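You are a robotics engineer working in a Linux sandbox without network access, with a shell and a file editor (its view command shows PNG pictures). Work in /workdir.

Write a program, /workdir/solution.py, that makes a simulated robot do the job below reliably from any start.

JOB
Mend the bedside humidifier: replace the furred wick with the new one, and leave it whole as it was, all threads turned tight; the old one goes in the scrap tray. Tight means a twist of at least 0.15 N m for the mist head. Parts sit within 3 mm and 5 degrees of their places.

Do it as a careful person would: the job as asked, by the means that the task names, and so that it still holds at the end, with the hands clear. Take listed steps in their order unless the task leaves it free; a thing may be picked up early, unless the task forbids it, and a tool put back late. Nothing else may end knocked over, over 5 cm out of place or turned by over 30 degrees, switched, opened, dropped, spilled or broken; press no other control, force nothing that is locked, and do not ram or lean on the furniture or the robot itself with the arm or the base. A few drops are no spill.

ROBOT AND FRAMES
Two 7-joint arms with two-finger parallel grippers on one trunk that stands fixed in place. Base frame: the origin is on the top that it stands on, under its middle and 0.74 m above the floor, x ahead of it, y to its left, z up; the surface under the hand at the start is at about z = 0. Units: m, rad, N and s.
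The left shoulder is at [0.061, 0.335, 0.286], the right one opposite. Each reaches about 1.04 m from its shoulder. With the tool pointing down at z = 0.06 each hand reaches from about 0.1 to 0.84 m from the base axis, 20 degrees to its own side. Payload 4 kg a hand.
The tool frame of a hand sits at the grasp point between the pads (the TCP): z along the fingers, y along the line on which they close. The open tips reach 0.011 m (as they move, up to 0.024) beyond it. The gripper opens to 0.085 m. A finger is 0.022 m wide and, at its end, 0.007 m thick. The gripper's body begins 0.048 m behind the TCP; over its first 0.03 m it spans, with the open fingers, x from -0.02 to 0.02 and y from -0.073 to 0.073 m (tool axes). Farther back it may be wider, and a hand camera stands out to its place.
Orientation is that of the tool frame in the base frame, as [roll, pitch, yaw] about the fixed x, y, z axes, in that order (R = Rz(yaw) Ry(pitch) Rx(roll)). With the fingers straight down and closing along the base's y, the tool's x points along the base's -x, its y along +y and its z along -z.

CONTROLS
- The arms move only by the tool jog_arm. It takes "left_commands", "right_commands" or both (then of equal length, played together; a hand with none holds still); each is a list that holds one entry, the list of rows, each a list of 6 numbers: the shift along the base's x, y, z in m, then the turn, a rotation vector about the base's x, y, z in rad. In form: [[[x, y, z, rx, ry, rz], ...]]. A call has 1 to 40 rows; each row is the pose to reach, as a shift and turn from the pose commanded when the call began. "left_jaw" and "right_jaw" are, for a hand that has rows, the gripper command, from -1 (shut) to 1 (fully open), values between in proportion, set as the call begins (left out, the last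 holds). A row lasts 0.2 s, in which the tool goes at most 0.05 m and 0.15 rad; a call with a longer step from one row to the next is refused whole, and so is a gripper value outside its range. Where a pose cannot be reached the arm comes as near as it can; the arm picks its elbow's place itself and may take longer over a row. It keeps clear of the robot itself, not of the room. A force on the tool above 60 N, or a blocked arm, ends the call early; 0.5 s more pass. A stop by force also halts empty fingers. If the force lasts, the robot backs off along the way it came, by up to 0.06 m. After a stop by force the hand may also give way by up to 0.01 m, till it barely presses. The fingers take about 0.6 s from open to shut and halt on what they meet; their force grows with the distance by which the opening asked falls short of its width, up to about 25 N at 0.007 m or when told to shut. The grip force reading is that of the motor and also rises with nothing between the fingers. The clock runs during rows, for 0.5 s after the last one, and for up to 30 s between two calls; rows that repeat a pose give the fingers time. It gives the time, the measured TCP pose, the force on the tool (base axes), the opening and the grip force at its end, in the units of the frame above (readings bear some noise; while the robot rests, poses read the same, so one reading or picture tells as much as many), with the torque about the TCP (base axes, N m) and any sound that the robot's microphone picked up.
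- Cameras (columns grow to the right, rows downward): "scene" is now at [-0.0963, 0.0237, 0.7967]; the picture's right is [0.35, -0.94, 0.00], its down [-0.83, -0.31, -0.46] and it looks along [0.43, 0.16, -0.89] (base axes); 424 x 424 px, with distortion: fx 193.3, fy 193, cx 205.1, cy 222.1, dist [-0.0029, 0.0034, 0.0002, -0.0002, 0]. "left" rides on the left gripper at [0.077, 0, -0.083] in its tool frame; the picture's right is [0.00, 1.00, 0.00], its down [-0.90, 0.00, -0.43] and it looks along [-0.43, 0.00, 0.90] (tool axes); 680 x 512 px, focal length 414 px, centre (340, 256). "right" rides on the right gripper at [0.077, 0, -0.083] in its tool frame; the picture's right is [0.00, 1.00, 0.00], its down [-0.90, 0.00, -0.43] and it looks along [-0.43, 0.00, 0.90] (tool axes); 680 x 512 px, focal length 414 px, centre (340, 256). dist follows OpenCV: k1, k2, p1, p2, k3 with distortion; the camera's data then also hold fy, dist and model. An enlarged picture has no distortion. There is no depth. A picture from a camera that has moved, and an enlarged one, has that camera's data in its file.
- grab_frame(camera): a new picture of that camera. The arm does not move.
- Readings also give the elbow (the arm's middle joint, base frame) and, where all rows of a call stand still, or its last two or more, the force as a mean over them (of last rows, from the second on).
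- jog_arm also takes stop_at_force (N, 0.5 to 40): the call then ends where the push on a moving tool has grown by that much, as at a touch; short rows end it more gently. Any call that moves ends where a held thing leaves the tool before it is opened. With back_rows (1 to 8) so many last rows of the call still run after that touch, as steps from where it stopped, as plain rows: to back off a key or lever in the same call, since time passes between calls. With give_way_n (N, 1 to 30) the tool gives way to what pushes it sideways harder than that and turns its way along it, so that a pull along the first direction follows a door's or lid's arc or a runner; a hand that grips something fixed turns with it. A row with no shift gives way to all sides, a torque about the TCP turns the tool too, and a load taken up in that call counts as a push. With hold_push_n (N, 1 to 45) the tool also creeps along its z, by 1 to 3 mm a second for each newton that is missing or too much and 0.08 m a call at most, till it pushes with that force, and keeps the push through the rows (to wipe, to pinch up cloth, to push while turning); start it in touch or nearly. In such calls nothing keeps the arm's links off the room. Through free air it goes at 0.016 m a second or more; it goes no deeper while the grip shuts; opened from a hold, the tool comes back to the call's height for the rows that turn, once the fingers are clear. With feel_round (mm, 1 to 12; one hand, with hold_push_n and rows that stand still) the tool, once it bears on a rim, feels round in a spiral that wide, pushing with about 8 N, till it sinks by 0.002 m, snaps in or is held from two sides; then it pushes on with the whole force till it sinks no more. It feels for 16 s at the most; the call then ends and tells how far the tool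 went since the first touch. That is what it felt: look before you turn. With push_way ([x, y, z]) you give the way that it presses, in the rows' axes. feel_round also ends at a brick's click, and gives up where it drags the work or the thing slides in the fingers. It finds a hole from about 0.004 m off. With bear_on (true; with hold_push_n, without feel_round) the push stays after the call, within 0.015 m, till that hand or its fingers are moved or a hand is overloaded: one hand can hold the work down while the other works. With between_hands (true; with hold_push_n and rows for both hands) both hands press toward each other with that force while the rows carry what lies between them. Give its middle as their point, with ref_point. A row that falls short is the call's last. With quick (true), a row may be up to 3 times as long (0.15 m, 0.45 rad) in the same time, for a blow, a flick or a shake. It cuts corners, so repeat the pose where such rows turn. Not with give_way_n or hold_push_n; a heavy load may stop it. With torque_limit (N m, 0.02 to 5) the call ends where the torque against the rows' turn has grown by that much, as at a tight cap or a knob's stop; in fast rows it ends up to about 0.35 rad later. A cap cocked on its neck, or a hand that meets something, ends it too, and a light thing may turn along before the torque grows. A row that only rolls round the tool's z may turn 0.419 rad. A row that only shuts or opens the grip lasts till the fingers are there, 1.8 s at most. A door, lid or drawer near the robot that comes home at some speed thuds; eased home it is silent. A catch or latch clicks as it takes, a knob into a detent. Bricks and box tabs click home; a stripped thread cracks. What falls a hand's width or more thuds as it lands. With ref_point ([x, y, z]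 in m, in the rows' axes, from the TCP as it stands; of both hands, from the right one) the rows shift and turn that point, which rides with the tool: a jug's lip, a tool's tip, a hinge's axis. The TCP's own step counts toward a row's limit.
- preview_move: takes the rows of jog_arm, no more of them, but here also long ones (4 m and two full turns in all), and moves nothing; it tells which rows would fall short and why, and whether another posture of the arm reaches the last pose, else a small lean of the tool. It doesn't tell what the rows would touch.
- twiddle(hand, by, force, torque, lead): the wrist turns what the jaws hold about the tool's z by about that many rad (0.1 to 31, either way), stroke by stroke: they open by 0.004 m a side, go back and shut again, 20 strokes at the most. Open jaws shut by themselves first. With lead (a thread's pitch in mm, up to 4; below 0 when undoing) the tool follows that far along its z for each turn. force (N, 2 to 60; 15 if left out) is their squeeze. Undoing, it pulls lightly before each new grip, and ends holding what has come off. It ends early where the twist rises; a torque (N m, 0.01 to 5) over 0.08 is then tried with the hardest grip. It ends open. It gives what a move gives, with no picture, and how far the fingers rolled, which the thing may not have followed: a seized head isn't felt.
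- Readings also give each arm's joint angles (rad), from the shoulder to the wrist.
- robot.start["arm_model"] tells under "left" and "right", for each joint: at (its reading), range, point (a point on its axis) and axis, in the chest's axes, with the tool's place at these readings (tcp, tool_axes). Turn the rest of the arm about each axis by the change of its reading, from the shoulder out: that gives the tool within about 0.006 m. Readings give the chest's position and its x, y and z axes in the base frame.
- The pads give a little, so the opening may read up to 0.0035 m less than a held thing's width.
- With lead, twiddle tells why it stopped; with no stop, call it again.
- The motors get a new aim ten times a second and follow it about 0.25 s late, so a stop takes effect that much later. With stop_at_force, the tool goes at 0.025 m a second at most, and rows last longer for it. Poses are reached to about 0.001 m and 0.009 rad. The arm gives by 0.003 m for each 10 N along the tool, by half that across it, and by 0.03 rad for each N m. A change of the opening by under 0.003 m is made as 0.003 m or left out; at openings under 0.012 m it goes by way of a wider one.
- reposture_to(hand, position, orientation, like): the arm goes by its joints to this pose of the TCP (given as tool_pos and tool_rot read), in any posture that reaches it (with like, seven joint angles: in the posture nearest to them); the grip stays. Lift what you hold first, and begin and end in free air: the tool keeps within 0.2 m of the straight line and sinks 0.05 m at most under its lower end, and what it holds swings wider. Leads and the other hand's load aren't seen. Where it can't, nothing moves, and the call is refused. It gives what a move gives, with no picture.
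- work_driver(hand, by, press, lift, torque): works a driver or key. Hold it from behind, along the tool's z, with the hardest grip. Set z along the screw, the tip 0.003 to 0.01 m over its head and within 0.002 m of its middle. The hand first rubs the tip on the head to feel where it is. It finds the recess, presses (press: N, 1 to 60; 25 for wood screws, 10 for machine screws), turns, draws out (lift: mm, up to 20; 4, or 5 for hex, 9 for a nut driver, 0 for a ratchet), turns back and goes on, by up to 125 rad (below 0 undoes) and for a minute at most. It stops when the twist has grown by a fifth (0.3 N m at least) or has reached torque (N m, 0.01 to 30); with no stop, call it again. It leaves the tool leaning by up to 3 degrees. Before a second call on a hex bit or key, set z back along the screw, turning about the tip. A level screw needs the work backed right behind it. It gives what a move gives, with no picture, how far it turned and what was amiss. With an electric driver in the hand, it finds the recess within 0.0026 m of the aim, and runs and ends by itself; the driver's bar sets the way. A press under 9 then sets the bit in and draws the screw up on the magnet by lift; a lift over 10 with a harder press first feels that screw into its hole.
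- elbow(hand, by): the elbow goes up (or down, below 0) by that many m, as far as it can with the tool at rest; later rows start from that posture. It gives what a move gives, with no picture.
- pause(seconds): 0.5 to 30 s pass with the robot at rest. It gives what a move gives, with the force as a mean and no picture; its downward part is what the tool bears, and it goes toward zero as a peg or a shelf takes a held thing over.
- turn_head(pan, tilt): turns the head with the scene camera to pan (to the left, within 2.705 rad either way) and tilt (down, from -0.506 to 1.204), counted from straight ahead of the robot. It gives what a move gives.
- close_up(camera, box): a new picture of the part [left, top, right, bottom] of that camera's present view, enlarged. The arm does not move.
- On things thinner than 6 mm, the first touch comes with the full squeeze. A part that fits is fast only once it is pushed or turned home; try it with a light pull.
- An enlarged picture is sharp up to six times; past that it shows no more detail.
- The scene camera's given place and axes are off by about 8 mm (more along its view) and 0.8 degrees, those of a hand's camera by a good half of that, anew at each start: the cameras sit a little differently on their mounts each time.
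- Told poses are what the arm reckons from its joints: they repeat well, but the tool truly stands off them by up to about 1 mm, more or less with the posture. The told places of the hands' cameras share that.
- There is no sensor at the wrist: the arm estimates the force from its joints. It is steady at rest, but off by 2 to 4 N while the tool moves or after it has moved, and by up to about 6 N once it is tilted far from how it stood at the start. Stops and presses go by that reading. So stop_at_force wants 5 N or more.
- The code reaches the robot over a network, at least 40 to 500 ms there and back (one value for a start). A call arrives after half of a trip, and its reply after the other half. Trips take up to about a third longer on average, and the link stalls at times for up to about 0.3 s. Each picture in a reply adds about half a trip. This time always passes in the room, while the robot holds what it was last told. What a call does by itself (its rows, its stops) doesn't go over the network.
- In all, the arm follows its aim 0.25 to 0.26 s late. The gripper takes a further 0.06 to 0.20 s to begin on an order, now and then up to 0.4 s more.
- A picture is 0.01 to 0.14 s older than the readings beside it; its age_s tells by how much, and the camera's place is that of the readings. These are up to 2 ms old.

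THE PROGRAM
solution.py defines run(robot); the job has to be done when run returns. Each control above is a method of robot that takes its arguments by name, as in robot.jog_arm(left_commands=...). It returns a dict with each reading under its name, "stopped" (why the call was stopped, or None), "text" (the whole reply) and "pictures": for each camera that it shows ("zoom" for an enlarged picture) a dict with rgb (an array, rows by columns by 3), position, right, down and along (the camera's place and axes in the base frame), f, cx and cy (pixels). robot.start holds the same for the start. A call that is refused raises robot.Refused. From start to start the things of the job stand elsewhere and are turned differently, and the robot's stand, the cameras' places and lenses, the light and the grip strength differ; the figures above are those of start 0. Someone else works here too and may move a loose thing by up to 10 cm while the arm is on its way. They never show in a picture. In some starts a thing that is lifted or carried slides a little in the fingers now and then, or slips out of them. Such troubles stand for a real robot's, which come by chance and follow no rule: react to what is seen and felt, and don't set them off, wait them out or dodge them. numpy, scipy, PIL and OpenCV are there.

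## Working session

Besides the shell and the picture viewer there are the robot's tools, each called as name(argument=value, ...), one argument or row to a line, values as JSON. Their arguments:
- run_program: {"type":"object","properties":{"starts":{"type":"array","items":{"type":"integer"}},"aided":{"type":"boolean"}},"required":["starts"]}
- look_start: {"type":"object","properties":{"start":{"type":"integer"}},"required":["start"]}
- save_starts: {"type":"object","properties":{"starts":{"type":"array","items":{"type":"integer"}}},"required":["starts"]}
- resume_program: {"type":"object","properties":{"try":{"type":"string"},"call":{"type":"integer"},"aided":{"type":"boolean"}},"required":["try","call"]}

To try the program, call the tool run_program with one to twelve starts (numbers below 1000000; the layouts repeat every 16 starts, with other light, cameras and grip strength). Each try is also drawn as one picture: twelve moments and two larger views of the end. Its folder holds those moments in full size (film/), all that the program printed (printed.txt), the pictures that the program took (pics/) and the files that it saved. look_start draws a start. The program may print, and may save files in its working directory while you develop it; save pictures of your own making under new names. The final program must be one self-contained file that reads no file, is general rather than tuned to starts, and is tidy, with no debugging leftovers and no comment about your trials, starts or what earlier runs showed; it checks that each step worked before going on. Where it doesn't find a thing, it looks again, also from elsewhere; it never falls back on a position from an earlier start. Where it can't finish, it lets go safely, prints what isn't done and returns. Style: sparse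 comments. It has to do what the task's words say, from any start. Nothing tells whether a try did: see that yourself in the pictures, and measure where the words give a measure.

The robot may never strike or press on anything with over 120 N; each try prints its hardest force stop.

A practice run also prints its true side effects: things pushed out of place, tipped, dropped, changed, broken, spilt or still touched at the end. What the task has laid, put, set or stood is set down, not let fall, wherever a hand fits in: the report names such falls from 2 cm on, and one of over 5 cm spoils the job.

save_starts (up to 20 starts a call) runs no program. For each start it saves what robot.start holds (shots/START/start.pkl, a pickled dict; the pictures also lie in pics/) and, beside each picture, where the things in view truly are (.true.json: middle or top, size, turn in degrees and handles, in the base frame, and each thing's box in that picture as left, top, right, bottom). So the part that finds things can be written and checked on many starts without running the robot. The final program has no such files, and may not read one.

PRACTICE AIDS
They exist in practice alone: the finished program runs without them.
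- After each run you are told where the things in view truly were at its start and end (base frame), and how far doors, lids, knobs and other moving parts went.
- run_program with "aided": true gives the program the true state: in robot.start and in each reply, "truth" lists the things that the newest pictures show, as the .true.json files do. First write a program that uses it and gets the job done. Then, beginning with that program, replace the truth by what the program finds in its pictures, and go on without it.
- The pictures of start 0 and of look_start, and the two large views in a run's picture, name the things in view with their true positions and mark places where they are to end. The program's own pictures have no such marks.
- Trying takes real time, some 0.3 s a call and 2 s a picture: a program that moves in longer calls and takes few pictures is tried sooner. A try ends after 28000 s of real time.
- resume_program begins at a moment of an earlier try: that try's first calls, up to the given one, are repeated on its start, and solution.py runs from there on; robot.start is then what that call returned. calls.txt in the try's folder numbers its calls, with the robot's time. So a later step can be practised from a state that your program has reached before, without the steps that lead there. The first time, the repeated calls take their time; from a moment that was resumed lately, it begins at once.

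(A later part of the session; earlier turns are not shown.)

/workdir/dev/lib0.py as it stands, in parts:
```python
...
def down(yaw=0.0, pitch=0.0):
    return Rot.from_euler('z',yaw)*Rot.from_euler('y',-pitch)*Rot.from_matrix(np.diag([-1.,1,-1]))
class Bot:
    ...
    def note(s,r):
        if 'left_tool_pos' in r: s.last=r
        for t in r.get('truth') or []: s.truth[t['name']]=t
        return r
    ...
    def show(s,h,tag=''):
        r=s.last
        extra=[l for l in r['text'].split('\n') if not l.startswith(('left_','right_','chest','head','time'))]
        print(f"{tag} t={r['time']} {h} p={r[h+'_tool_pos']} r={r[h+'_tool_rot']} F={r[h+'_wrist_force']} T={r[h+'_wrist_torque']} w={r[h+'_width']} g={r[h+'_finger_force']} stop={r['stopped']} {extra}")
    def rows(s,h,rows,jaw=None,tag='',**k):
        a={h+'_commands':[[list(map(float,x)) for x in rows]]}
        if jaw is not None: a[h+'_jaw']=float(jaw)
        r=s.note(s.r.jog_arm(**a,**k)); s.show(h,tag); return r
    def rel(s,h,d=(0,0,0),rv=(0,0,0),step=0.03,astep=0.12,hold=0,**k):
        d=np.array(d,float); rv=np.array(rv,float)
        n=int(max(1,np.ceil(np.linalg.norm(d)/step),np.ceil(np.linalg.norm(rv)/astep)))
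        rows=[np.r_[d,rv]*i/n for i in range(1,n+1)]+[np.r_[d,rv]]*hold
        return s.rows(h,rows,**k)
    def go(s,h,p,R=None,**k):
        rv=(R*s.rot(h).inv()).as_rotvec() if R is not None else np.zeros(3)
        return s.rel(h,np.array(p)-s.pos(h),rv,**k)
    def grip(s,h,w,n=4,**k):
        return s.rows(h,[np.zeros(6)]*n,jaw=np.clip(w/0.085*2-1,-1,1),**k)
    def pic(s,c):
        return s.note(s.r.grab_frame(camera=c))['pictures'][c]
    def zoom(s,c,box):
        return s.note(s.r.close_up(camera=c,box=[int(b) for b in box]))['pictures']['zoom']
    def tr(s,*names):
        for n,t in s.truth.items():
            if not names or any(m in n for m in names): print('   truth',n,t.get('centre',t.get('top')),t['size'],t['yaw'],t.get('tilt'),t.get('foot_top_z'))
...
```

```bash
cd /workdir; cat runs/004_start12/printed.txt | head -8; ls runs/004_start12/pics; cat > dev/mont.py <<'E'
import sys
from PIL import Image
out=sys.argv[1]; cols=int(sys.argv[2]); sc=float(sys.argv[3]); fs=sys.argv[4:]
ims=[Image.open(f).convert('RGB') for f in fs]
w=int(max(i.width for i in ims)*sc); h=int(max(i.height for i in ims)*sc)
W=Image.new('RGB',(w*cols,h*((len(ims)+cols-1)//cols)))
for k,i in enumerate(ims): W.paste(i.resize((int(i.width*sc),int(i.height*sc)),Image.LANCZOS),((k%cols)*w,(k//cols)*h))
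W.save(out)
E
python3 dev/mont.py pics/m.png 3 0.85 $(ls runs/004_start12/pics/*.png | grep -v 000_)
```

```text
 t=2.1 right p=[0.3001, -0.0299, 0.2996] r=[-3.14, 0.705, 3.138] F=[1.2, 1.8, -0.3] T=[-0.32, -0.27, 0.02] w=0.0852 g=0.1 stop=None ["right joints allow a turn about the tool's z of: [4.189, -1.92]"]
 t=4.5 right p=[0.2764, 0.0155, 0.241] r=[3.135, -0.005, -3.135] F=[2.2, -0.9, 0.4] T=[-0.01, 0.28, 0.08] w=0.0852 g=0.0 stop=None ["right joints allow a turn about the tool's z of: [5.411, -2.094]"]
 t=8.3 left p=[0.2771, 0.2151, 0.1997] r=[3.138, 0.902, 1.569] F=[-3.3, -0.9, 2.6] T=[0.53, -0.34, 0.46] w=0.0852 g=0.1 stop=None ["left joints allow a turn about the tool's z of: [0.175, -6.283]"]
 t=10.1 right p=[0.277, 0.0147, 0.1507] r=[-3.138, -0.005, 3.138] F=[0.8, -0.4, 0.9] T=[-0.04, 0.17, -0.08] w=0.0852 g=0.1 stop=None ["right joints allow a turn about the tool's z of: [6.109, -2.094]"]
 t=12.3 right p=[0.2774, 0.0155, 0.158] r=[-3.141, -0.002, 3.134] F=[-2.2, -2.4, 13.8] T=[-0.24, -0.08, -0.12] w=0.0372 g=19.7 stop=None ["right joints allow a turn about the tool's z of: [6.109, -2.094]"]
 t=14.5 right p=[0.2776, 0.0154, 0.1601] r=[3.142, 0.005, 3.137] F=[1.0, -0.3, 8.9] T=[-0.33, -0.03, -0.13] w=0.0328 g=21.1 stop=None ["right joints allow a turn about the tool's z of: [6.109, -2.094]"]
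 t=15.9 right p=[0.2769, 0.015, 0.1603] r=[-3.14, 0.002, 3.136] F=[0.0, 0.2, 0.8] T=[-0.19, -0.12, -0.16] w=0.0328 g=20.9 stop=None ["right joints allow a turn about the tool's z of: [6.109, -2.094]"]
 t=17.3 right p=[0.2765, 0.0145, 0.1631] r=[-3.136, 0.002, 3.137] F=[0.9, 0.7, -2.1] T=[-0.27, 0.07, -0.1] w=0.0328 g=21.0 stop=None ["right joints allow a turn about the tool's z of: [6.109, -2.094]"]
000_left.json
000_left.png
000_right.json
000_right.png
000_scene.json
000_scene.png
002_right.json
002_right.png
003_zoom.json
003_zoom.png
004_zoom.json
004_zoom.png
006_right.json
006_right.png
009_left.json
009_left.png
011_right.json
011_right.png
012_left.json
012_left.png
014_left.json
014_left.png
023_left.json
023_left.png
```

View /workdir/pics/m.png

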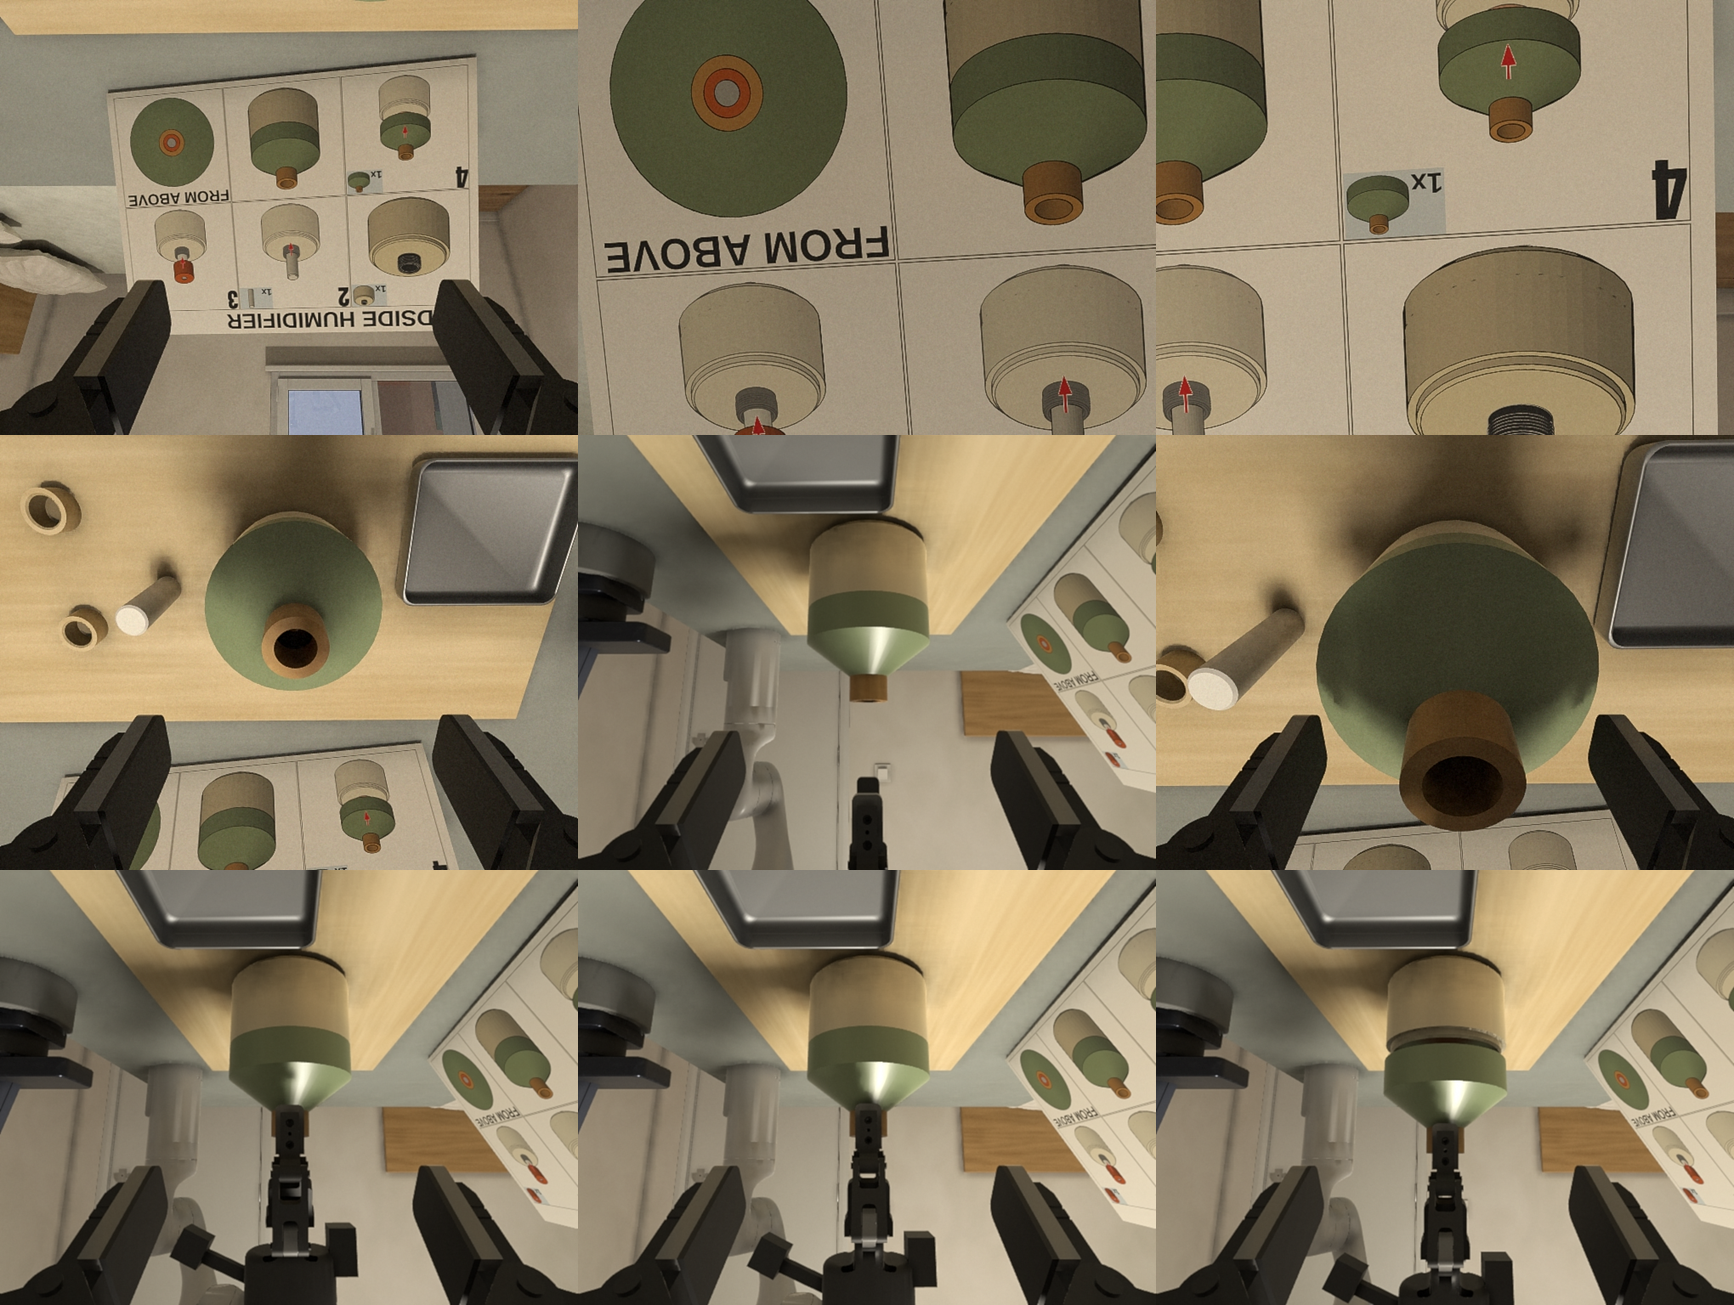

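```bash
cd /workdir; cat runs/004_start12/calls.txt | tail -4; cat > dev/e2.py <<'E'
def run(robot):
    b=Bot(robot)
    c=np.array([0.277,0.015])
    b.rel('right',[0,0,0.07],step=0.01)
    b.pic('left'); b.zoom('left',[240,120,440,270]); b.pic('right')
    b.go('right',[0.39,-0.20,0.245])
    b.go('right',[0.39,-0.20,0.105])
    b.rel('right',[0,0,-0.025],step=0.002,stop_at_force=5)
    b.pic('right');b.tr('hood')
    b.grip('right',0.085)
    b.rel('right',[0,0,0.13])
    b.go('right',[c[0],c[1],0.20],down(0))
    b.pic('right');b.tr()
    b.go('right',[c[0],c[1],0.120],down(0))
    b.pic('right');b.pic('left')
    b.grip('right',0)
    b.pic('left')
    for i in range(4):
        b.rel('right',[0,0,0],[0,0,0.15],astep=0.05,hold=2)
        b.pic('left');b.tr('body','mist')
E
cat dev/lib0.py dev/e2.py > solution.py
```

```text
17 18.7 s jog_arm
18 20.1 s jog_arm
19 21.6 s jog_arm
20 21.7 s grab_frame
```

resume_program(
  try="004_start12",
  call=20,
  aided=true,
)

```text
start 12: the program ran to its end; ended at 48 s after 25 calls; force stops 0; side effects: hm collar is still touched; picture: runs/005_start12/film.png
truly, at the start (base frame, m): humidifier body middle [0.277, 0.015, 0.056], turned -137.0 degrees; new wick middle [0.286, -0.094, 0.053], turned -15.0 degrees; humidifier hood middle [0.277, 0.015, 0.119], turned -137.0 degrees; scrap tray inside top [0.239, 0.172, 0.014], turned -90.0 degrees; humidifier leaflet middle [0.585, -0.033, 0.133], turned -83.0 degrees; humidifier parts board middle [0.281, -0.023, 0.016], turned -90.0 degrees; scrap tray middle [0.239, 0.172, 0.023], turned -90.0 degrees
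truly, at the end (base frame, m): humidifier body middle [0.277, 0.014, 0.056], turned -134.0 degrees; new wick middle [0.286, -0.094, 0.053], turned -15.0 degrees; humidifier hood middle [0.39, -0.199, 0.051], turned -136.0 degrees; mist head middle [0.277, 0.014, 0.105], turned -102.0 degrees; scrap tray inside top [0.239, 0.172, 0.014], turned -90.0 degrees; humidifier parts board middle [0.281, -0.023, 0.016], turned -90.0 degrees; scrap tray middle [0.239, 0.172, 0.023], turned -90.0 degrees; humidifier leaflet middle [0.585, -0.033, 0.133], turned -83.0 degrees
22, 0.022, 0.086] -15.0 0 [0.01, 0.096]
   truth humidifier hood [0.39, -0.199, 0.051] [0.112, 0.112, 0.082] -136.0 0 [0.01, 0.092]
   truth scrap tray inside [0.239, 0.172, 0.014] [0.124, 0.104] -90.0 None None
   truth humidifier parts board [0.281, -0.023, 0.016] [0.56, 0.3, 0.032] -90.0 0 [0.0, 0.032]
   truth scrap tray [0.239, 0.172, 0.023] [0.13, 0.11, 0.025] -90.0 0 [0.01, 0.035]
   truth humidifier leaflet [0.585, -0.033, 0.133] [0.42, 0.193, 0.265] -83.0 0 [0.0, 0.265]
   truth mist head [0.277, 0.015, 0.105] [0.044, 0.044, 0.034] -137.0 0 [0.088, 0.122]
 t=38.5 right p=[0.2763, 0.0141, 0.1206] r=[-3.14, -0.002, -3.138] F=[3.2, -0.7, 0.5] T=[-0.04, 0.21, 0.14] w=0.0852 g=0.0 stop=None ["right joints allow a turn about the tool's z of: [6.283, -2.094]"]
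 t=40.9 right p=[0.2765, 0.0153, 0.1211] r=[3.138, 0.0, 3.138] F=[3.4, 2.6, -0.4] T=[-0.12, 0.28, 0.12] w=0.0428 g=21.2 stop=None ["right joints allow a turn about the tool's z of: [6.283, -2.094]"]
 t=42.7 right p=[0.2763, 0.0136, 0.121] r=[3.14, -0.004, -2.995] F=[-0.1, -2.0, -0.2] T=[0.16, 0.13, 0.11] w=0.0428 g=21.5 stop=None ["right joints allow a turn about the tool's z of: [6.283, -1.92]"]
   truth humidifier body [0.277, 0.014, 0.056] [0.112, 0.112, 0.092] -134.0 0 [0.01, 0.102]
   truth mist head [0.277, 0.014, 0.105] [0.044, 0.044, 0.034] -128.0 0 [0.088, 0.122]
 t=44.5 right p=[0.2764, 0.0135, 0.1211] r=[3.142, -0.004, -2.845] F=[-2.3, -0.6, 1.9] T=[-0.09, -0.04, 0.09] w=0.0428 g=22.4 stop=None ["right joints allow a turn about the tool's z of: [6.283, -1.745]"]
   truth humidifier body [0.277, 0.014, 0.056] [0.112, 0.112, 0.092] -134.0 0 [0.01, 0.102]
   truth mist head [0.277, 0.014, 0.105] [0.044, 0.044, 0.034] -120.0 0 [0.088, 0.122]
 t=46.3 right p=[0.2764, 0.0134, 0.1211] r=[-3.14, -0.004, -2.697] F=[-1.9, -0.8, 1.6] T=[-0.1, 0.06, 0.05] w=0.0428 g=21.3 stop=None ["right joints allow a turn about the tool's z of: [6.283, -1.571]"]
   truth humidifier body [0.277, 0.014, 0.056] [0.112, 0.112, 0.092] -134.0 0 [0.01, 0.102]
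   truth mist head [0.277, 0.014, 0.105] [0.044, 0.044, 0.034] -111.0 0 [0.088, 0.122]
 t=48.1 right p=[0.2765, 0.0133, 0.1212] r=[-3.14, -0.004, -2.546] F=[3.6, -4.0, 4.5] T=[0.12, 0.73, -0.07] w=0.0428 g=21.7 stop=None ["right joints allow a turn about the tool's z of: [6.283, -1.396]"]
   truth humidifier body [0.277, 0.014, 0.056] [0.112, 0.112, 0.092] -134.0 0 [0.01, 0.102]
   truth mist head [0.277, 0.014, 0.105] [0.044, 0.044, 0.034] -102.0 0 [0.088, 0.122]
```

```bash
cd /workdir; cut -c1-200 runs/005_start12/printed.txt | head -14; ls runs/005_start12/pics/*.png; cat runs/005_start12/calls.txt | tail -26;  python3 dev/mont.py pics/m.png 3 0.85 $(ls runs/005_start12/pics/*.png | grep -v 000_ | head -9)
```

```text
 t=23.9 right p=[0.2768, 0.0144, 0.2459] r=[-3.138, 0.002, 3.136] F=[2.0, -0.4, -1.7] T=[-0.01, 0.11, -0.18] w=0.0328 g=20.8 stop=None ["right joints allow a turn about the tool's z of: [5.411, -2.094
 t=26.9 right p=[0.3904, -0.1998, 0.2445] r=[-3.135, 0.0, 3.136] F=[0.5, 0.1, -1.6] T=[0.03, -0.03, 0.06] w=0.0328 g=20.9 stop=None ["right joints allow a turn about the tool's z of: [5.934, -1.571]"]
 t=28.6 right p=[0.3892, -0.1993, 0.105] r=[-3.133, 0.0, 3.136] F=[1.6, -1.1, -1.6] T=[0.25, 0.07, -0.03] w=0.0328 g=20.8 stop=None ["right joints allow a turn about the tool's z of: [6.283, -1.571]"]
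 t=30.8 right p=[0.3899, -0.1994, 0.0926] r=[-3.135, 0.0, 3.136] F=[0.8, -1.5, 1.5] T=[0.17, 0.0, 0.05] w=0.0328 g=21.3 stop=stopped in row 8 (right hand): the force on the tool changed by as much as 
   truth humidifier hood [0.39, -0.2, 0.051] [0.112, 0.112, 0.082] -136.0 0 [0.01, 0.093]
 t=32.8 right p=[0.39, -0.1995, 0.0925] r=[-3.135, 0.0, 3.136] F=[1.0, -1.7, 1.6] T=[0.13, 0.02, 0.05] w=0.0852 g=0.2 stop=None ["right joints allow a turn about the tool's z of: [6.283, -1.571]"]
 t=34.4 right p=[0.3892, -0.1993, 0.2232] r=[-3.136, 0.002, 3.136] F=[2.3, -0.2, -1.2] T=[0.29, 0.19, 0.1] w=0.0852 g=0.1 stop=None ["right joints allow a turn about the tool's z of: [5.934, -1.571]"]
 t=37.0 right p=[0.2777, 0.0153, 0.199] r=[-3.14, -0.002, -3.138] F=[3.3, -2.1, -0.6] T=[0.15, 0.46, 0.15] w=0.0852 g=0.0 stop=None ["right joints allow a turn about the tool's z of: [6.109, -2.094]"]
   truth humidifier body [0.277, 0.015, 0.056] [0.112, 0.112, 0.092] -137.0 0 [0.01, 0.102]
   truth new wick [0.286, -0.094, 0.053] [0.022, 0.022, 0.086] -15.0 0 [0.01, 0.096]
   truth humidifier hood [0.39, -0.199, 0.051] [0.112, 0.112, 0.082] -136.0 0 [0.01, 0.092]
   truth scrap tray inside [0.239, 0.172, 0.014] [0.124, 0.104] -90.0 None None
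   truth humidifier parts board [0.281, -0.023, 0.016] [0.56, 0.3, 0.032] -90.0 0 [0.0, 0.032]
   truth scrap tray [0.239, 0.172, 0.023] [0.13, 0.11, 0.025] -90.0 0 [0.01, 0.035]
runs/005_start12/pics/024_left.png
runs/005_start12/pics/026_left.png
runs/005_start12/pics/027_zoom.png
runs/005_start12/pics/028_right.png
runs/005_start12/pics/033_right.png
runs/005_start12/pics/038_right.png
runs/005_start12/pics/041_right.png
runs/005_start12/pics/042_left.png
runs/005_start12/pics/044_left.png
runs/005_start12/pics/046_left.png
runs/005_start12/pics/049_left.png
runs/005_start12/pics/051_left.png
runs/005_start12/pics/053_left.png
20 21.7 s grab_frame
21 23.9 s jog_arm
22 24.1 s grab_frame
23 24.2 s close_up
24 24.4 s grab_frame
25 26.9 s jog_arm
26 28.6 s jog_arm
27 30.8 s jog_arm
28 30.9 s grab_frame
29 32.8 s jog_arm
30 34.4 s jog_arm
31 37.0 s jog_arm
32 37.1 s grab_frame
33 38.5 s jog_arm
34 38.6 s grab_frame
35 38.8 s grab_frame
36 40.9 s jog_arm
37 41.0 s grab_frame
38 42.7 s jog_arm
39 42.8 s grab_frame
40 44.5 s jog_arm
41 44.6 s grab_frame
42 46.3 s jog_arm
43 46.4 s grab_frame
44 48.1 s jog_arm
45 48.2 s grab_frame
```

View /workdir/pics/m.png

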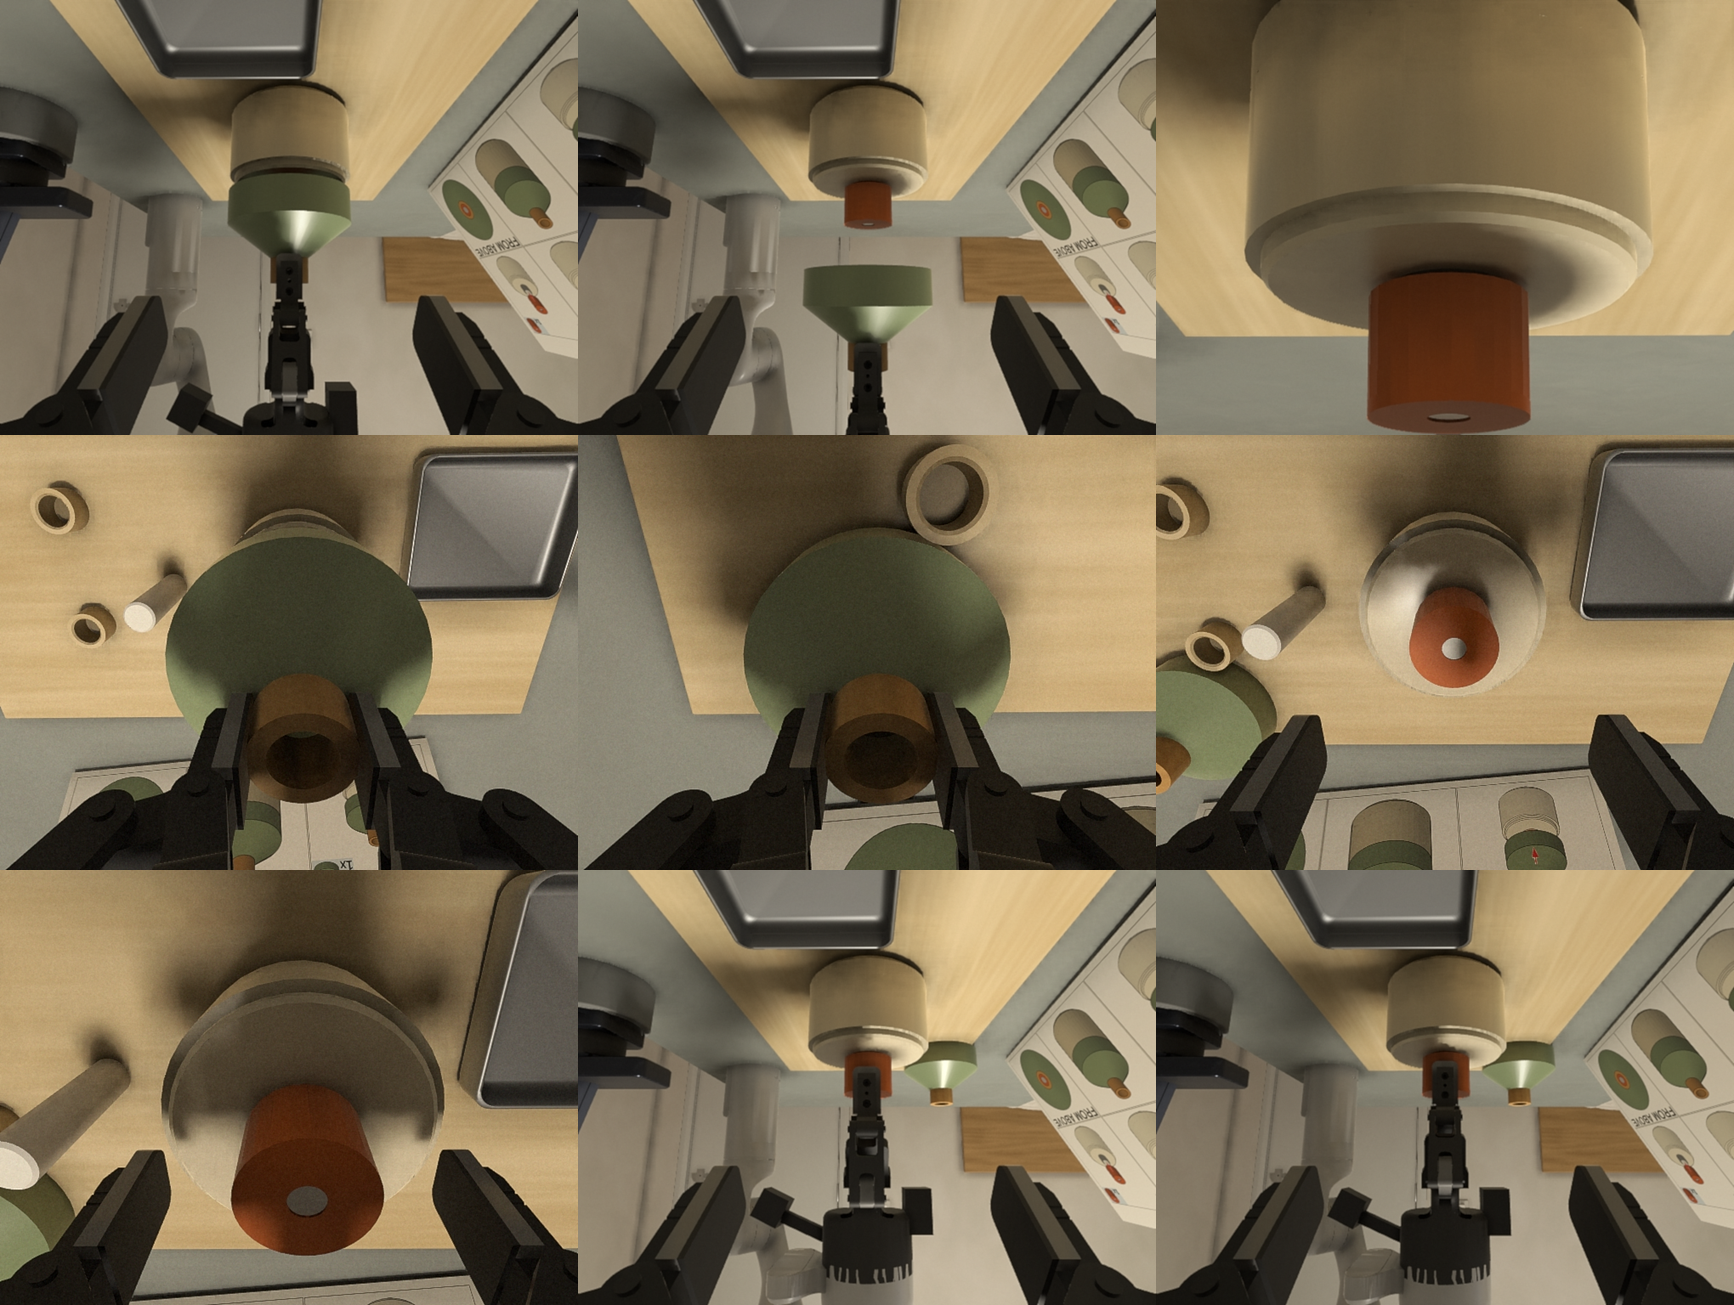

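```bash
cd /workdir; cat > dev/e3.py <<'E'
def run(robot):
    b=Bot(robot)
    for i in range(6):
        r=b.note(robot.twiddle(hand='right',by=-3.14,lead=-2.0,force=20)); b.show('right','tw')
        b.pic('left');b.tr('body','mist')
        if b.last['right_width']<0.046: break
    b.zoom('left',[240,120,440,270])
    b.rel('right',[0,0,0.04],step=0.005)
    b.pic('left');b.zoom('left',[240,150,440,300]);b.tr()
E
cat dev/lib0.py dev/e3.py > solution.py; sed -i 's/t.get(.tilt.),/t.get("tilt"),/' dev/lib0.py; sed -i "s/extra=\[l for l in r\['text'\].split('\\\\n') if not l.startswith(('left_','right_','chest','head','time'))\]/extra=[l for l in r['text'].split('\\\\n') if not l.startswith(('left_','right_','chest','head','time')) and 'joints allow' not in l]/" dev/lib0.py; grep -n extra= dev/lib0.py; cat dev/lib0.py dev/e3.py > solution.py
```

```text
18:        extra=[l for l in r['text'].split('\n') if not l.startswith(('left_','right_','chest','head','time')) and 'joints allow' not in l]
```

resume_program(
  try="005_start12",
  call=45,
  aided=true,
)

```text
start 12: the program ran to its end; ended at 177 s after 16 calls; force stops 0; side effects: hm collar is still touched; picture: runs/006_start12/film.png
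truly, at the start (base frame, m): humidifier body middle [0.277, 0.015, 0.056], turned -137.0 degrees; new wick middle [0.286, -0.094, 0.053], turned -15.0 degrees; humidifier hood middle [0.277, 0.015, 0.119], turned -137.0 degrees; scrap tray inside top [0.239, 0.172, 0.014], turned -90.0 degrees; humidifier leaflet middle [0.585, -0.033, 0.133], turned -83.0 degrees; humidifier parts board middle [0.281, -0.023, 0.016], turned -90.0 degrees; scrap tray middle [0.239, 0.172, 0.023], turned -90.0 degrees
truly, at the end (base frame, m): humidifier body middle [0.277, 0.014, 0.056], turned -133.0 degrees; new wick middle [0.286, -0.094, 0.053], turned -15.0 degrees; humidifier hood middle [0.39, -0.199, 0.051], turned -136.0 degrees; mist head middle [0.277, 0.014, 0.156], turned -101.0 degrees; furred wick middle [0.277, 0.014, 0.075], turned -133.0 degrees; scrap tray inside top [0.239, 0.172, 0.014], turned -90.0 degrees; humidifier parts board middle [0.281, -0.023, 0.016], turned -90.0 degrees; scrap tray middle [0.239, 0.172, 0.023], turned -90.0 degrees; humidifier leaflet middle [0.585, -0.033, 0.133], turned -83.0 degrees
14, 0.107] [0.044, 0.044, 0.034] -102.0 0 [0.09, 0.124]
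tw t=112.2 right p=[0.2775, 0.0141, 0.1242] r=[3.14, 0.007, -2.533] F=[2.5, 0.7, 0.9] T=[-0.09, 0.13, -0.1] w=0.064 g=0.0 stop=None ['fingers rolled: -3.142', 'strokes: 2']
   truth humidifier body [0.277, 0.014, 0.056] [0.112, 0.112, 0.092] -134.0 0 [0.01, 0.102]
   truth mist head [0.277, 0.014, 0.108] [0.044, 0.044, 0.034] 79.0 0 [0.091, 0.125]
tw t=133.7 right p=[0.278, 0.0139, 0.1252] r=[3.136, 0.008, -2.534] F=[1.3, -0.8, -0.1] T=[0.0, 0.13, 0.07] w=0.064 g=0.1 stop=None ['fingers rolled: -3.142', 'strokes: 2']
   truth humidifier body [0.277, 0.014, 0.056] [0.112, 0.112, 0.092] -134.0 0 [0.01, 0.102]
   truth mist head [0.277, 0.014, 0.109] [0.044, 0.044, 0.034] -101.0 0 [0.092, 0.126]
tw t=155.1 right p=[0.2771, 0.0139, 0.1267] r=[3.135, 0.002, -2.537] F=[1.1, 1.5, -1.7] T=[-0.24, 0.06, 0.14] w=0.064 g=0.1 stop=None ['fingers rolled: -3.142', 'strokes: 2']
   truth humidifier body [0.277, 0.014, 0.056] [0.112, 0.112, 0.092] -133.0 0 [0.01, 0.102]
   truth mist head [0.277, 0.014, 0.11] [0.044, 0.044, 0.034] 79.0 0 [0.093, 0.127]
tw t=174.3 right p=[0.2772, 0.0138, 0.1327] r=[3.131, -0.004, -2.543] F=[1.8, -1.7, -3.4] T=[0.14, 0.37, -0.08] w=0.0424 g=22.4 stop=it has come off its thread and is still held ['fingers rolled: -3.142', 'strokes: 2', 'stopped: it has come off its thread and is still held']
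   truth humidifier body [0.277, 0.014, 0.056] [0.112, 0.112, 0.092] -133.0 0 [0.01, 0.102]
   truth mist head [0.277, 0.014, 0.116] [0.044, 0.044, 0.034] -101.0 1 [0.099, 0.134]
 t=176.9 right p=[0.2779, 0.0137, 0.1728] r=[3.131, -0.004, -2.545] F=[2.9, -1.5, -1.7] T=[0.14, 0.39, -0.11] w=0.0424 g=21.3 stop=None []
   truth humidifier body [0.277, 0.014, 0.056] [0.112, 0.112, 0.092] -133.0 0 [0.01, 0.102]
   truth new wick [0.286, -0.094, 0.053] [0.022, 0.022, 0.086] -15.0 0 [0.01, 0.096]
   truth humidifier hood [0.39, -0.199, 0.051] [0.112, 0.112, 0.082] -136.0 0 [0.01, 0.092]
   truth mist head [0.277, 0.014, 0.156] [0.044, 0.044, 0.034] -101.0 1 [0.139, 0.174]
   truth scrap tray inside [0.239, 0.172, 0.014] [0.124, 0.104] -90.0 None None
   truth humidifier parts board [0.281, -0.023, 0.016] [0.56, 0.3, 0.032] -90.0 0 [0.0, 0.032]
   truth scrap tray [0.239, 0.172, 0.023] [0.13, 0.11, 0.025] -90.0 0 [0.01, 0.035]
   truth humidifier leaflet [0.585, -0.033, 0.133] [0.42, 0.193, 0.265] -83.0 0 [0.0, 0.265]
   truth furred wick [0.277, 0.014, 0.075] [0.022, 0.022, 0.086] -133.0 0 [0.032, 0.118]
```

```bash
cd /workdir; cut -c1-220 runs/006_start12/printed.txt | head -6; ls runs/006_start12/pics/*.png; tail -3 runs/006_start12/calls.txt;  python3 dev/mont.py pics/m.png 2 0.8 $(ls runs/006_start12/pics/*.png | grep -v 000_ | tail -4)
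```

```text
tw t=69.3 right p=[0.2771, 0.0135, 0.1222] r=[-3.14, -0.003, -2.545] F=[2.4, 0.5, -0.8] T=[-0.16, 0.16, -0.03] w=0.064 g=0.0 stop=None ['fingers rolled: -3.142', 'strokes: 2']
   truth humidifier body [0.277, 0.014, 0.056] [0.112, 0.112, 0.092] -134.0 0 [0.01, 0.102]
   truth mist head [0.277, 0.014, 0.106] [0.044, 0.044, 0.034] 78.0 0 [0.089, 0.123]
tw t=90.8 right p=[0.2774, 0.0138, 0.123] r=[-3.134, 0.0, -2.541] F=[2.4, -1.6, -0.2] T=[0.22, 0.03, -0.03] w=0.064 g=0.0 stop=None ['fingers rolled: -3.142', 'strokes: 2']
   truth humidifier body [0.277, 0.014, 0.056] [0.112, 0.112, 0.092] -134.0 0 [0.01, 0.102]
   truth mist head [0.277, 0.014, 0.107] [0.044, 0.044, 0.034] -102.0 0 [0.09, 0.124]
runs/006_start12/pics/055_left.png
runs/006_start12/pics/058_left.png
runs/006_start12/pics/061_left.png
runs/006_start12/pics/064_left.png
runs/006_start12/pics/067_left.png
runs/006_start12/pics/070_left.png
runs/006_start12/pics/073_left.png
runs/006_start12/pics/074_zoom.png
runs/006_start12/pics/076_left.png
runs/006_start12/pics/077_zoom.png
59 176.9 s jog_arm
60 177.1 s grab_frame
61 177.2 s close_up
```

View /workdir/pics/m.png

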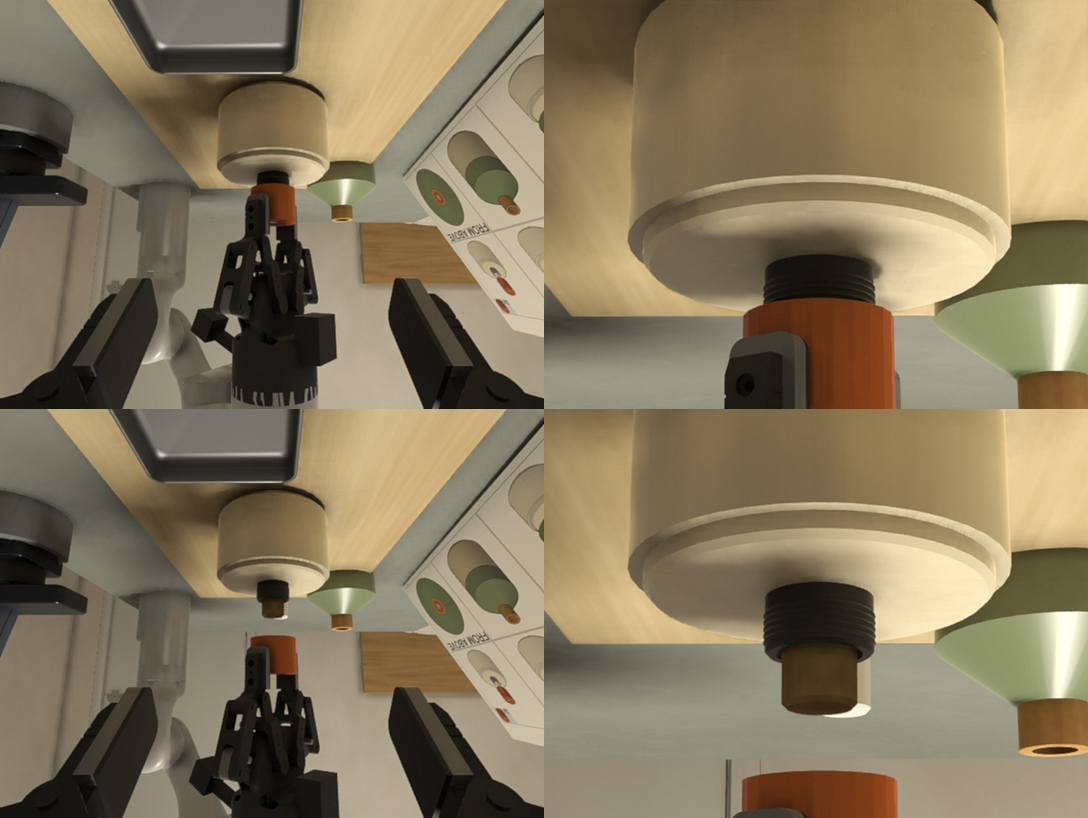

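```bash
cd /workdir; cat > dev/e4.py <<'E'
def run(robot):
    b=Bot(robot)
    b.go('right',[0.2768,0.0138,0.140],down(0.6),step=0.005)
    b.rel('right',[0,0,-0.02],step=0.001,stop_at_force=5)
    b.pic('left');b.tr('body','mist')
    for i in range(4):
        r=b.note(robot.twiddle(hand='right',by=6.28,lead=2.0,force=20,torque=0.25)); b.show('right','tw')
        b.pic('left');b.tr('body','mist')
        if r['stopped']: break
    for tq in (0.25,0.4):
        r=b.note(robot.twiddle(hand='right',by=0.5,lead=2.0,force=20,torque=tq)); b.show('right','tw')
        b.pic('left');b.tr('body','mist')
E
cat dev/lib0.py dev/e4.py > solution.py
```

```text
(no output)
```

resume_program(
  try="006_start12",
  call=61,
  aided=true,
)

```text
start 12: the program ran to its end; ended at 303 s after 15 calls; force stops 0; side effects: none; picture: runs/007_start12/film.png
truly, at the start (base frame, m): humidifier body middle [0.277, 0.015, 0.056], turned -137.0 degrees; new wick middle [0.286, -0.094, 0.053], turned -15.0 degrees; humidifier hood middle [0.277, 0.015, 0.119], turned -137.0 degrees; scrap tray inside top [0.239, 0.172, 0.014], turned -90.0 degrees; humidifier leaflet middle [0.585, -0.033, 0.133], turned -83.0 degrees; humidifier parts board middle [0.281, -0.023, 0.016], turned -90.0 degrees; scrap tray middle [0.239, 0.172, 0.023], turned -90.0 degrees
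truly, at the end (base frame, m): humidifier body middle [0.278, 0.012, 0.056], turned -171.0 degrees; new wick middle [0.286, -0.094, 0.053], turned -15.0 degrees; humidifier hood middle [0.39, -0.199, 0.051], turned -136.0 degrees; mist head middle [0.278, 0.012, 0.105], turned -148.0 degrees; furred wick middle [0.278, 0.012, 0.075], turned -171.0 degrees; scrap tray inside top [0.239, 0.172, 0.014], turned -90.0 degrees; humidifier parts board middle [0.281, -0.023, 0.016], turned -90.0 degrees; scrap tray middle [0.239, 0.172, 0.023], turned -90.0 degrees; humidifier leaflet middle [0.585, -0.033, 0.133], turned -83.0 degrees
umidifier body [0.277, 0.014, 0.056] [0.112, 0.112, 0.092] -133.0 0 [0.01, 0.102]
   truth mist head [0.277, 0.014, 0.111] [0.044, 0.044, 0.034] -100.0 0 [0.094, 0.128]
tw t=206.0 right p=[0.2773, 0.014, 0.1252] r=[-3.138, 0.0, 0.606] F=[1.6, -1.1, -0.4] T=[0.19, 0.23, 0.02] w=0.064 g=0.0 stop=None ['fingers rolled: 6.283', 'strokes: 3']
   truth humidifier body [0.277, 0.014, 0.056] [0.112, 0.112, 0.092] -133.0 0 [0.01, 0.102]
   truth mist head [0.277, 0.014, 0.109] [0.044, 0.044, 0.034] -100.0 0 [0.092, 0.126]
tw t=229.6 right p=[0.2774, 0.014, 0.1237] r=[3.142, 0.002, -2.531] F=[0.5, -0.8, -0.7] T=[0.04, 0.13, 0.0] w=0.064 g=0.0 stop=None ['fingers rolled: 6.283', 'strokes: 3']
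   truth humidifier body [0.277, 0.014, 0.056] [0.112, 0.112, 0.092] -134.0 0 [0.01, 0.102]
   truth mist head [0.277, 0.014, 0.107] [0.044, 0.044, 0.034] -100.0 0 [0.09, 0.124]
tw t=262.4 right p=[0.2776, 0.014, 0.1217] r=[-3.142, 0.005, -2.531] F=[1.2, -0.1, 0.4] T=[0.01, -0.04, 0.03] w=0.064 g=0.1 stop=None ['fingers rolled: 6.283', 'strokes: 3']
   truth humidifier body [0.277, 0.014, 0.056] [0.112, 0.112, 0.092] -134.0 0 [0.01, 0.102]
   truth mist head [0.277, 0.014, 0.105] [0.044, 0.044, 0.034] -100.0 0 [0.088, 0.122]
tw t=284.1 right p=[0.2776, 0.0141, 0.1217] r=[3.14, -0.002, 0.393] F=[0.2, -1.0, -0.5] T=[0.22, -0.19, 0.03] w=0.064 g=0.1 stop=the twist at the wrist rose to the torque asked for ['fingers rolled: 0.035', 'strokes: 2', 'stopped: the twist at the wrist rose to the torque asked for']
   truth humidifier body [0.278, 0.014, 0.056] [0.112, 0.112, 0.092] -138.0 0 [0.01, 0.102]
   truth mist head [0.278, 0.014, 0.105] [0.044, 0.044, 0.034] -113.0 0 [0.088, 0.122]
tw t=296.2 right p=[0.2773, 0.0138, 0.1215] r=[3.14, -0.002, 0.272] F=[2.8, 0.2, -1.6] T=[-0.1, 0.08, 0.05] w=0.064 g=0.0 stop=the twist at the wrist rose to the torque asked for ['fingers rolled: 0.035', 'strokes: 2', 'stopped: the twist at the wrist rose to the torque asked for']
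   truth humidifier body [0.277, 0.014, 0.056] [0.112, 0.112, 0.092] -148.0 0 [0.01, 0.102]
   truth mist head [0.277, 0.014, 0.105] [0.044, 0.044, 0.034] -120.0 0 [0.088, 0.122]
tw t=302.5 right p=[0.2774, 0.0134, 0.1222] r=[3.141, 0.0, -0.225] F=[2.0, -1.6, -1.6] T=[0.29, 0.16, -0.01] w=0.064 g=0.1 stop=None ['fingers rolled: 0.506', 'strokes: 1']
   truth humidifier body [0.278, 0.012, 0.056] [0.112, 0.112, 0.092] -171.0 0 [0.01, 0.102]
   truth mist head [0.278, 0.012, 0.105] [0.044, 0.044, 0.034] -148.0 0 [0.088, 0.122]
```

```bash
cd /workdir; cat $(ls -d runs/* | tail -1)/printed.txt | cut -c1-420
```

```text
 t=179.3 right p=[0.2764, 0.0139, 0.14] r=[3.136, 0.002, -2.534] F=[2.8, 0.4, 1.1] T=[-0.09, 0.29, 0.07] w=0.0424 g=22.0 stop=None []
 t=183.2 right p=[0.2778, 0.0142, 0.1276] r=[-3.14, -0.007, -2.536] F=[2.4, -0.4, 0.6] T=[0.01, 0.07, 0.15] w=0.0424 g=21.3 stop=stopped in row 16 (right hand): the force on the tool changed by as much as was asked; the commanded pose now lies on the row's line, as far along as the tool got ["stopped in row 16 (right hand): the force on the tool changed by as much as was asked; the commanded pose now lies on the row'
   truth humidifier body [0.277, 0.014, 0.056] [0.112, 0.112, 0.092] -133.0 0 [0.01, 0.102]
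   truth mist head [0.277, 0.014, 0.111] [0.044, 0.044, 0.034] -100.0 0 [0.094, 0.128]
tw t=206.0 right p=[0.2773, 0.014, 0.1252] r=[-3.138, 0.0, 0.606] F=[1.6, -1.1, -0.4] T=[0.19, 0.23, 0.02] w=0.064 g=0.0 stop=None ['fingers rolled: 6.283', 'strokes: 3']
   truth humidifier body [0.277, 0.014, 0.056] [0.112, 0.112, 0.092] -133.0 0 [0.01, 0.102]
   truth mist head [0.277, 0.014, 0.109] [0.044, 0.044, 0.034] -100.0 0 [0.092, 0.126]
tw t=229.6 right p=[0.2774, 0.014, 0.1237] r=[3.142, 0.002, -2.531] F=[0.5, -0.8, -0.7] T=[0.04, 0.13, 0.0] w=0.064 g=0.0 stop=None ['fingers rolled: 6.283', 'strokes: 3']
   truth humidifier body [0.277, 0.014, 0.056] [0.112, 0.112, 0.092] -134.0 0 [0.01, 0.102]
   truth mist head [0.277, 0.014, 0.107] [0.044, 0.044, 0.034] -100.0 0 [0.09, 0.124]
tw t=262.4 right p=[0.2776, 0.014, 0.1217] r=[-3.142, 0.005, -2.531] F=[1.2, -0.1, 0.4] T=[0.01, -0.04, 0.03] w=0.064 g=0.1 stop=None ['fingers rolled: 6.283', 'strokes: 3']
   truth humidifier body [0.277, 0.014, 0.056] [0.112, 0.112, 0.092] -134.0 0 [0.01, 0.102]
   truth mist head [0.277, 0.014, 0.105] [0.044, 0.044, 0.034] -100.0 0 [0.088, 0.122]
tw t=284.1 right p=[0.2776, 0.0141, 0.1217] r=[3.14, -0.002, 0.393] F=[0.2, -1.0, -0.5] T=[0.22, -0.19, 0.03] w=0.064 g=0.1 stop=the twist at the wrist rose to the torque asked for ['fingers rolled: 0.035', 'strokes: 2', 'stopped: the twist at the wrist rose to the torque asked for']
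   truth humidifier body [0.278, 0.014, 0.056] [0.112, 0.112, 0.092] -138.0 0 [0.01, 0.102]
   truth mist head [0.278, 0.014, 0.105] [0.044, 0.044, 0.034] -113.0 0 [0.088, 0.122]
tw t=296.2 right p=[0.2773, 0.0138, 0.1215] r=[3.14, -0.002, 0.272] F=[2.8, 0.2, -1.6] T=[-0.1, 0.08, 0.05] w=0.064 g=0.0 stop=the twist at the wrist rose to the torque asked for ['fingers rolled: 0.035', 'strokes: 2', 'stopped: the twist at the wrist rose to the torque asked for']
   truth humidifier body [0.277, 0.014, 0.056] [0.112, 0.112, 0.092] -148.0 0 [0.01, 0.102]
   truth mist head [0.277, 0.014, 0.105] [0.044, 0.044, 0.034] -120.0 0 [0.088, 0.122]
tw t=302.5 right p=[0.2774, 0.0134, 0.1222] r=[3.141, 0.0, -0.225] F=[2.0, -1.6, -1.6] T=[0.29, 0.16, -0.01] w=0.064 g=0.1 stop=None ['fingers rolled: 0.506', 'strokes: 1']
   truth humidifier body [0.278, 0.012, 0.056] [0.112, 0.112, 0.092] -171.0 0 [0.01, 0.102]
   truth mist head [0.278, 0.012, 0.105] [0.044, 0.044, 0.034] -148.0 0 [0.088, 0.122]
```

```bash
cd /workdir; sed -i "s/ stop={r\['stopped'\]} {extra}/ {str(extra)[:230]}/" dev/lib0.py; cat > dev/e5.py <<'E'
import time
def run(robot):
    b=Bot(robot)
    b.go('right',[0.2768,0.0138,0.140],down(0.6),step=0.005)
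    b.rel('right',[0,0,-0.02],step=0.001,stop_at_force=5)
    r=b.note(robot.twiddle(hand='right',by=18.4,lead=2.0,force=20,torque=0.15)); b.show('right','tw')
    b.pic('left');b.tr('body','mist')
    b.grip('right',0)
    b.rows('right',[np.zeros(6)]*10,hold_push_n=25)
    b.pic('left');b.tr('body','mist')
    for i in range(14):
        r=b.rows('right',[[0,0,0,0,0,-0.035*min(k,2)] for k in range(1,6)],hold_push_n=25)
        b.pic('left');b.tr('body','mist')
E
cat dev/lib0.py dev/e5.py > solution.py
```

```text
(no output)
```

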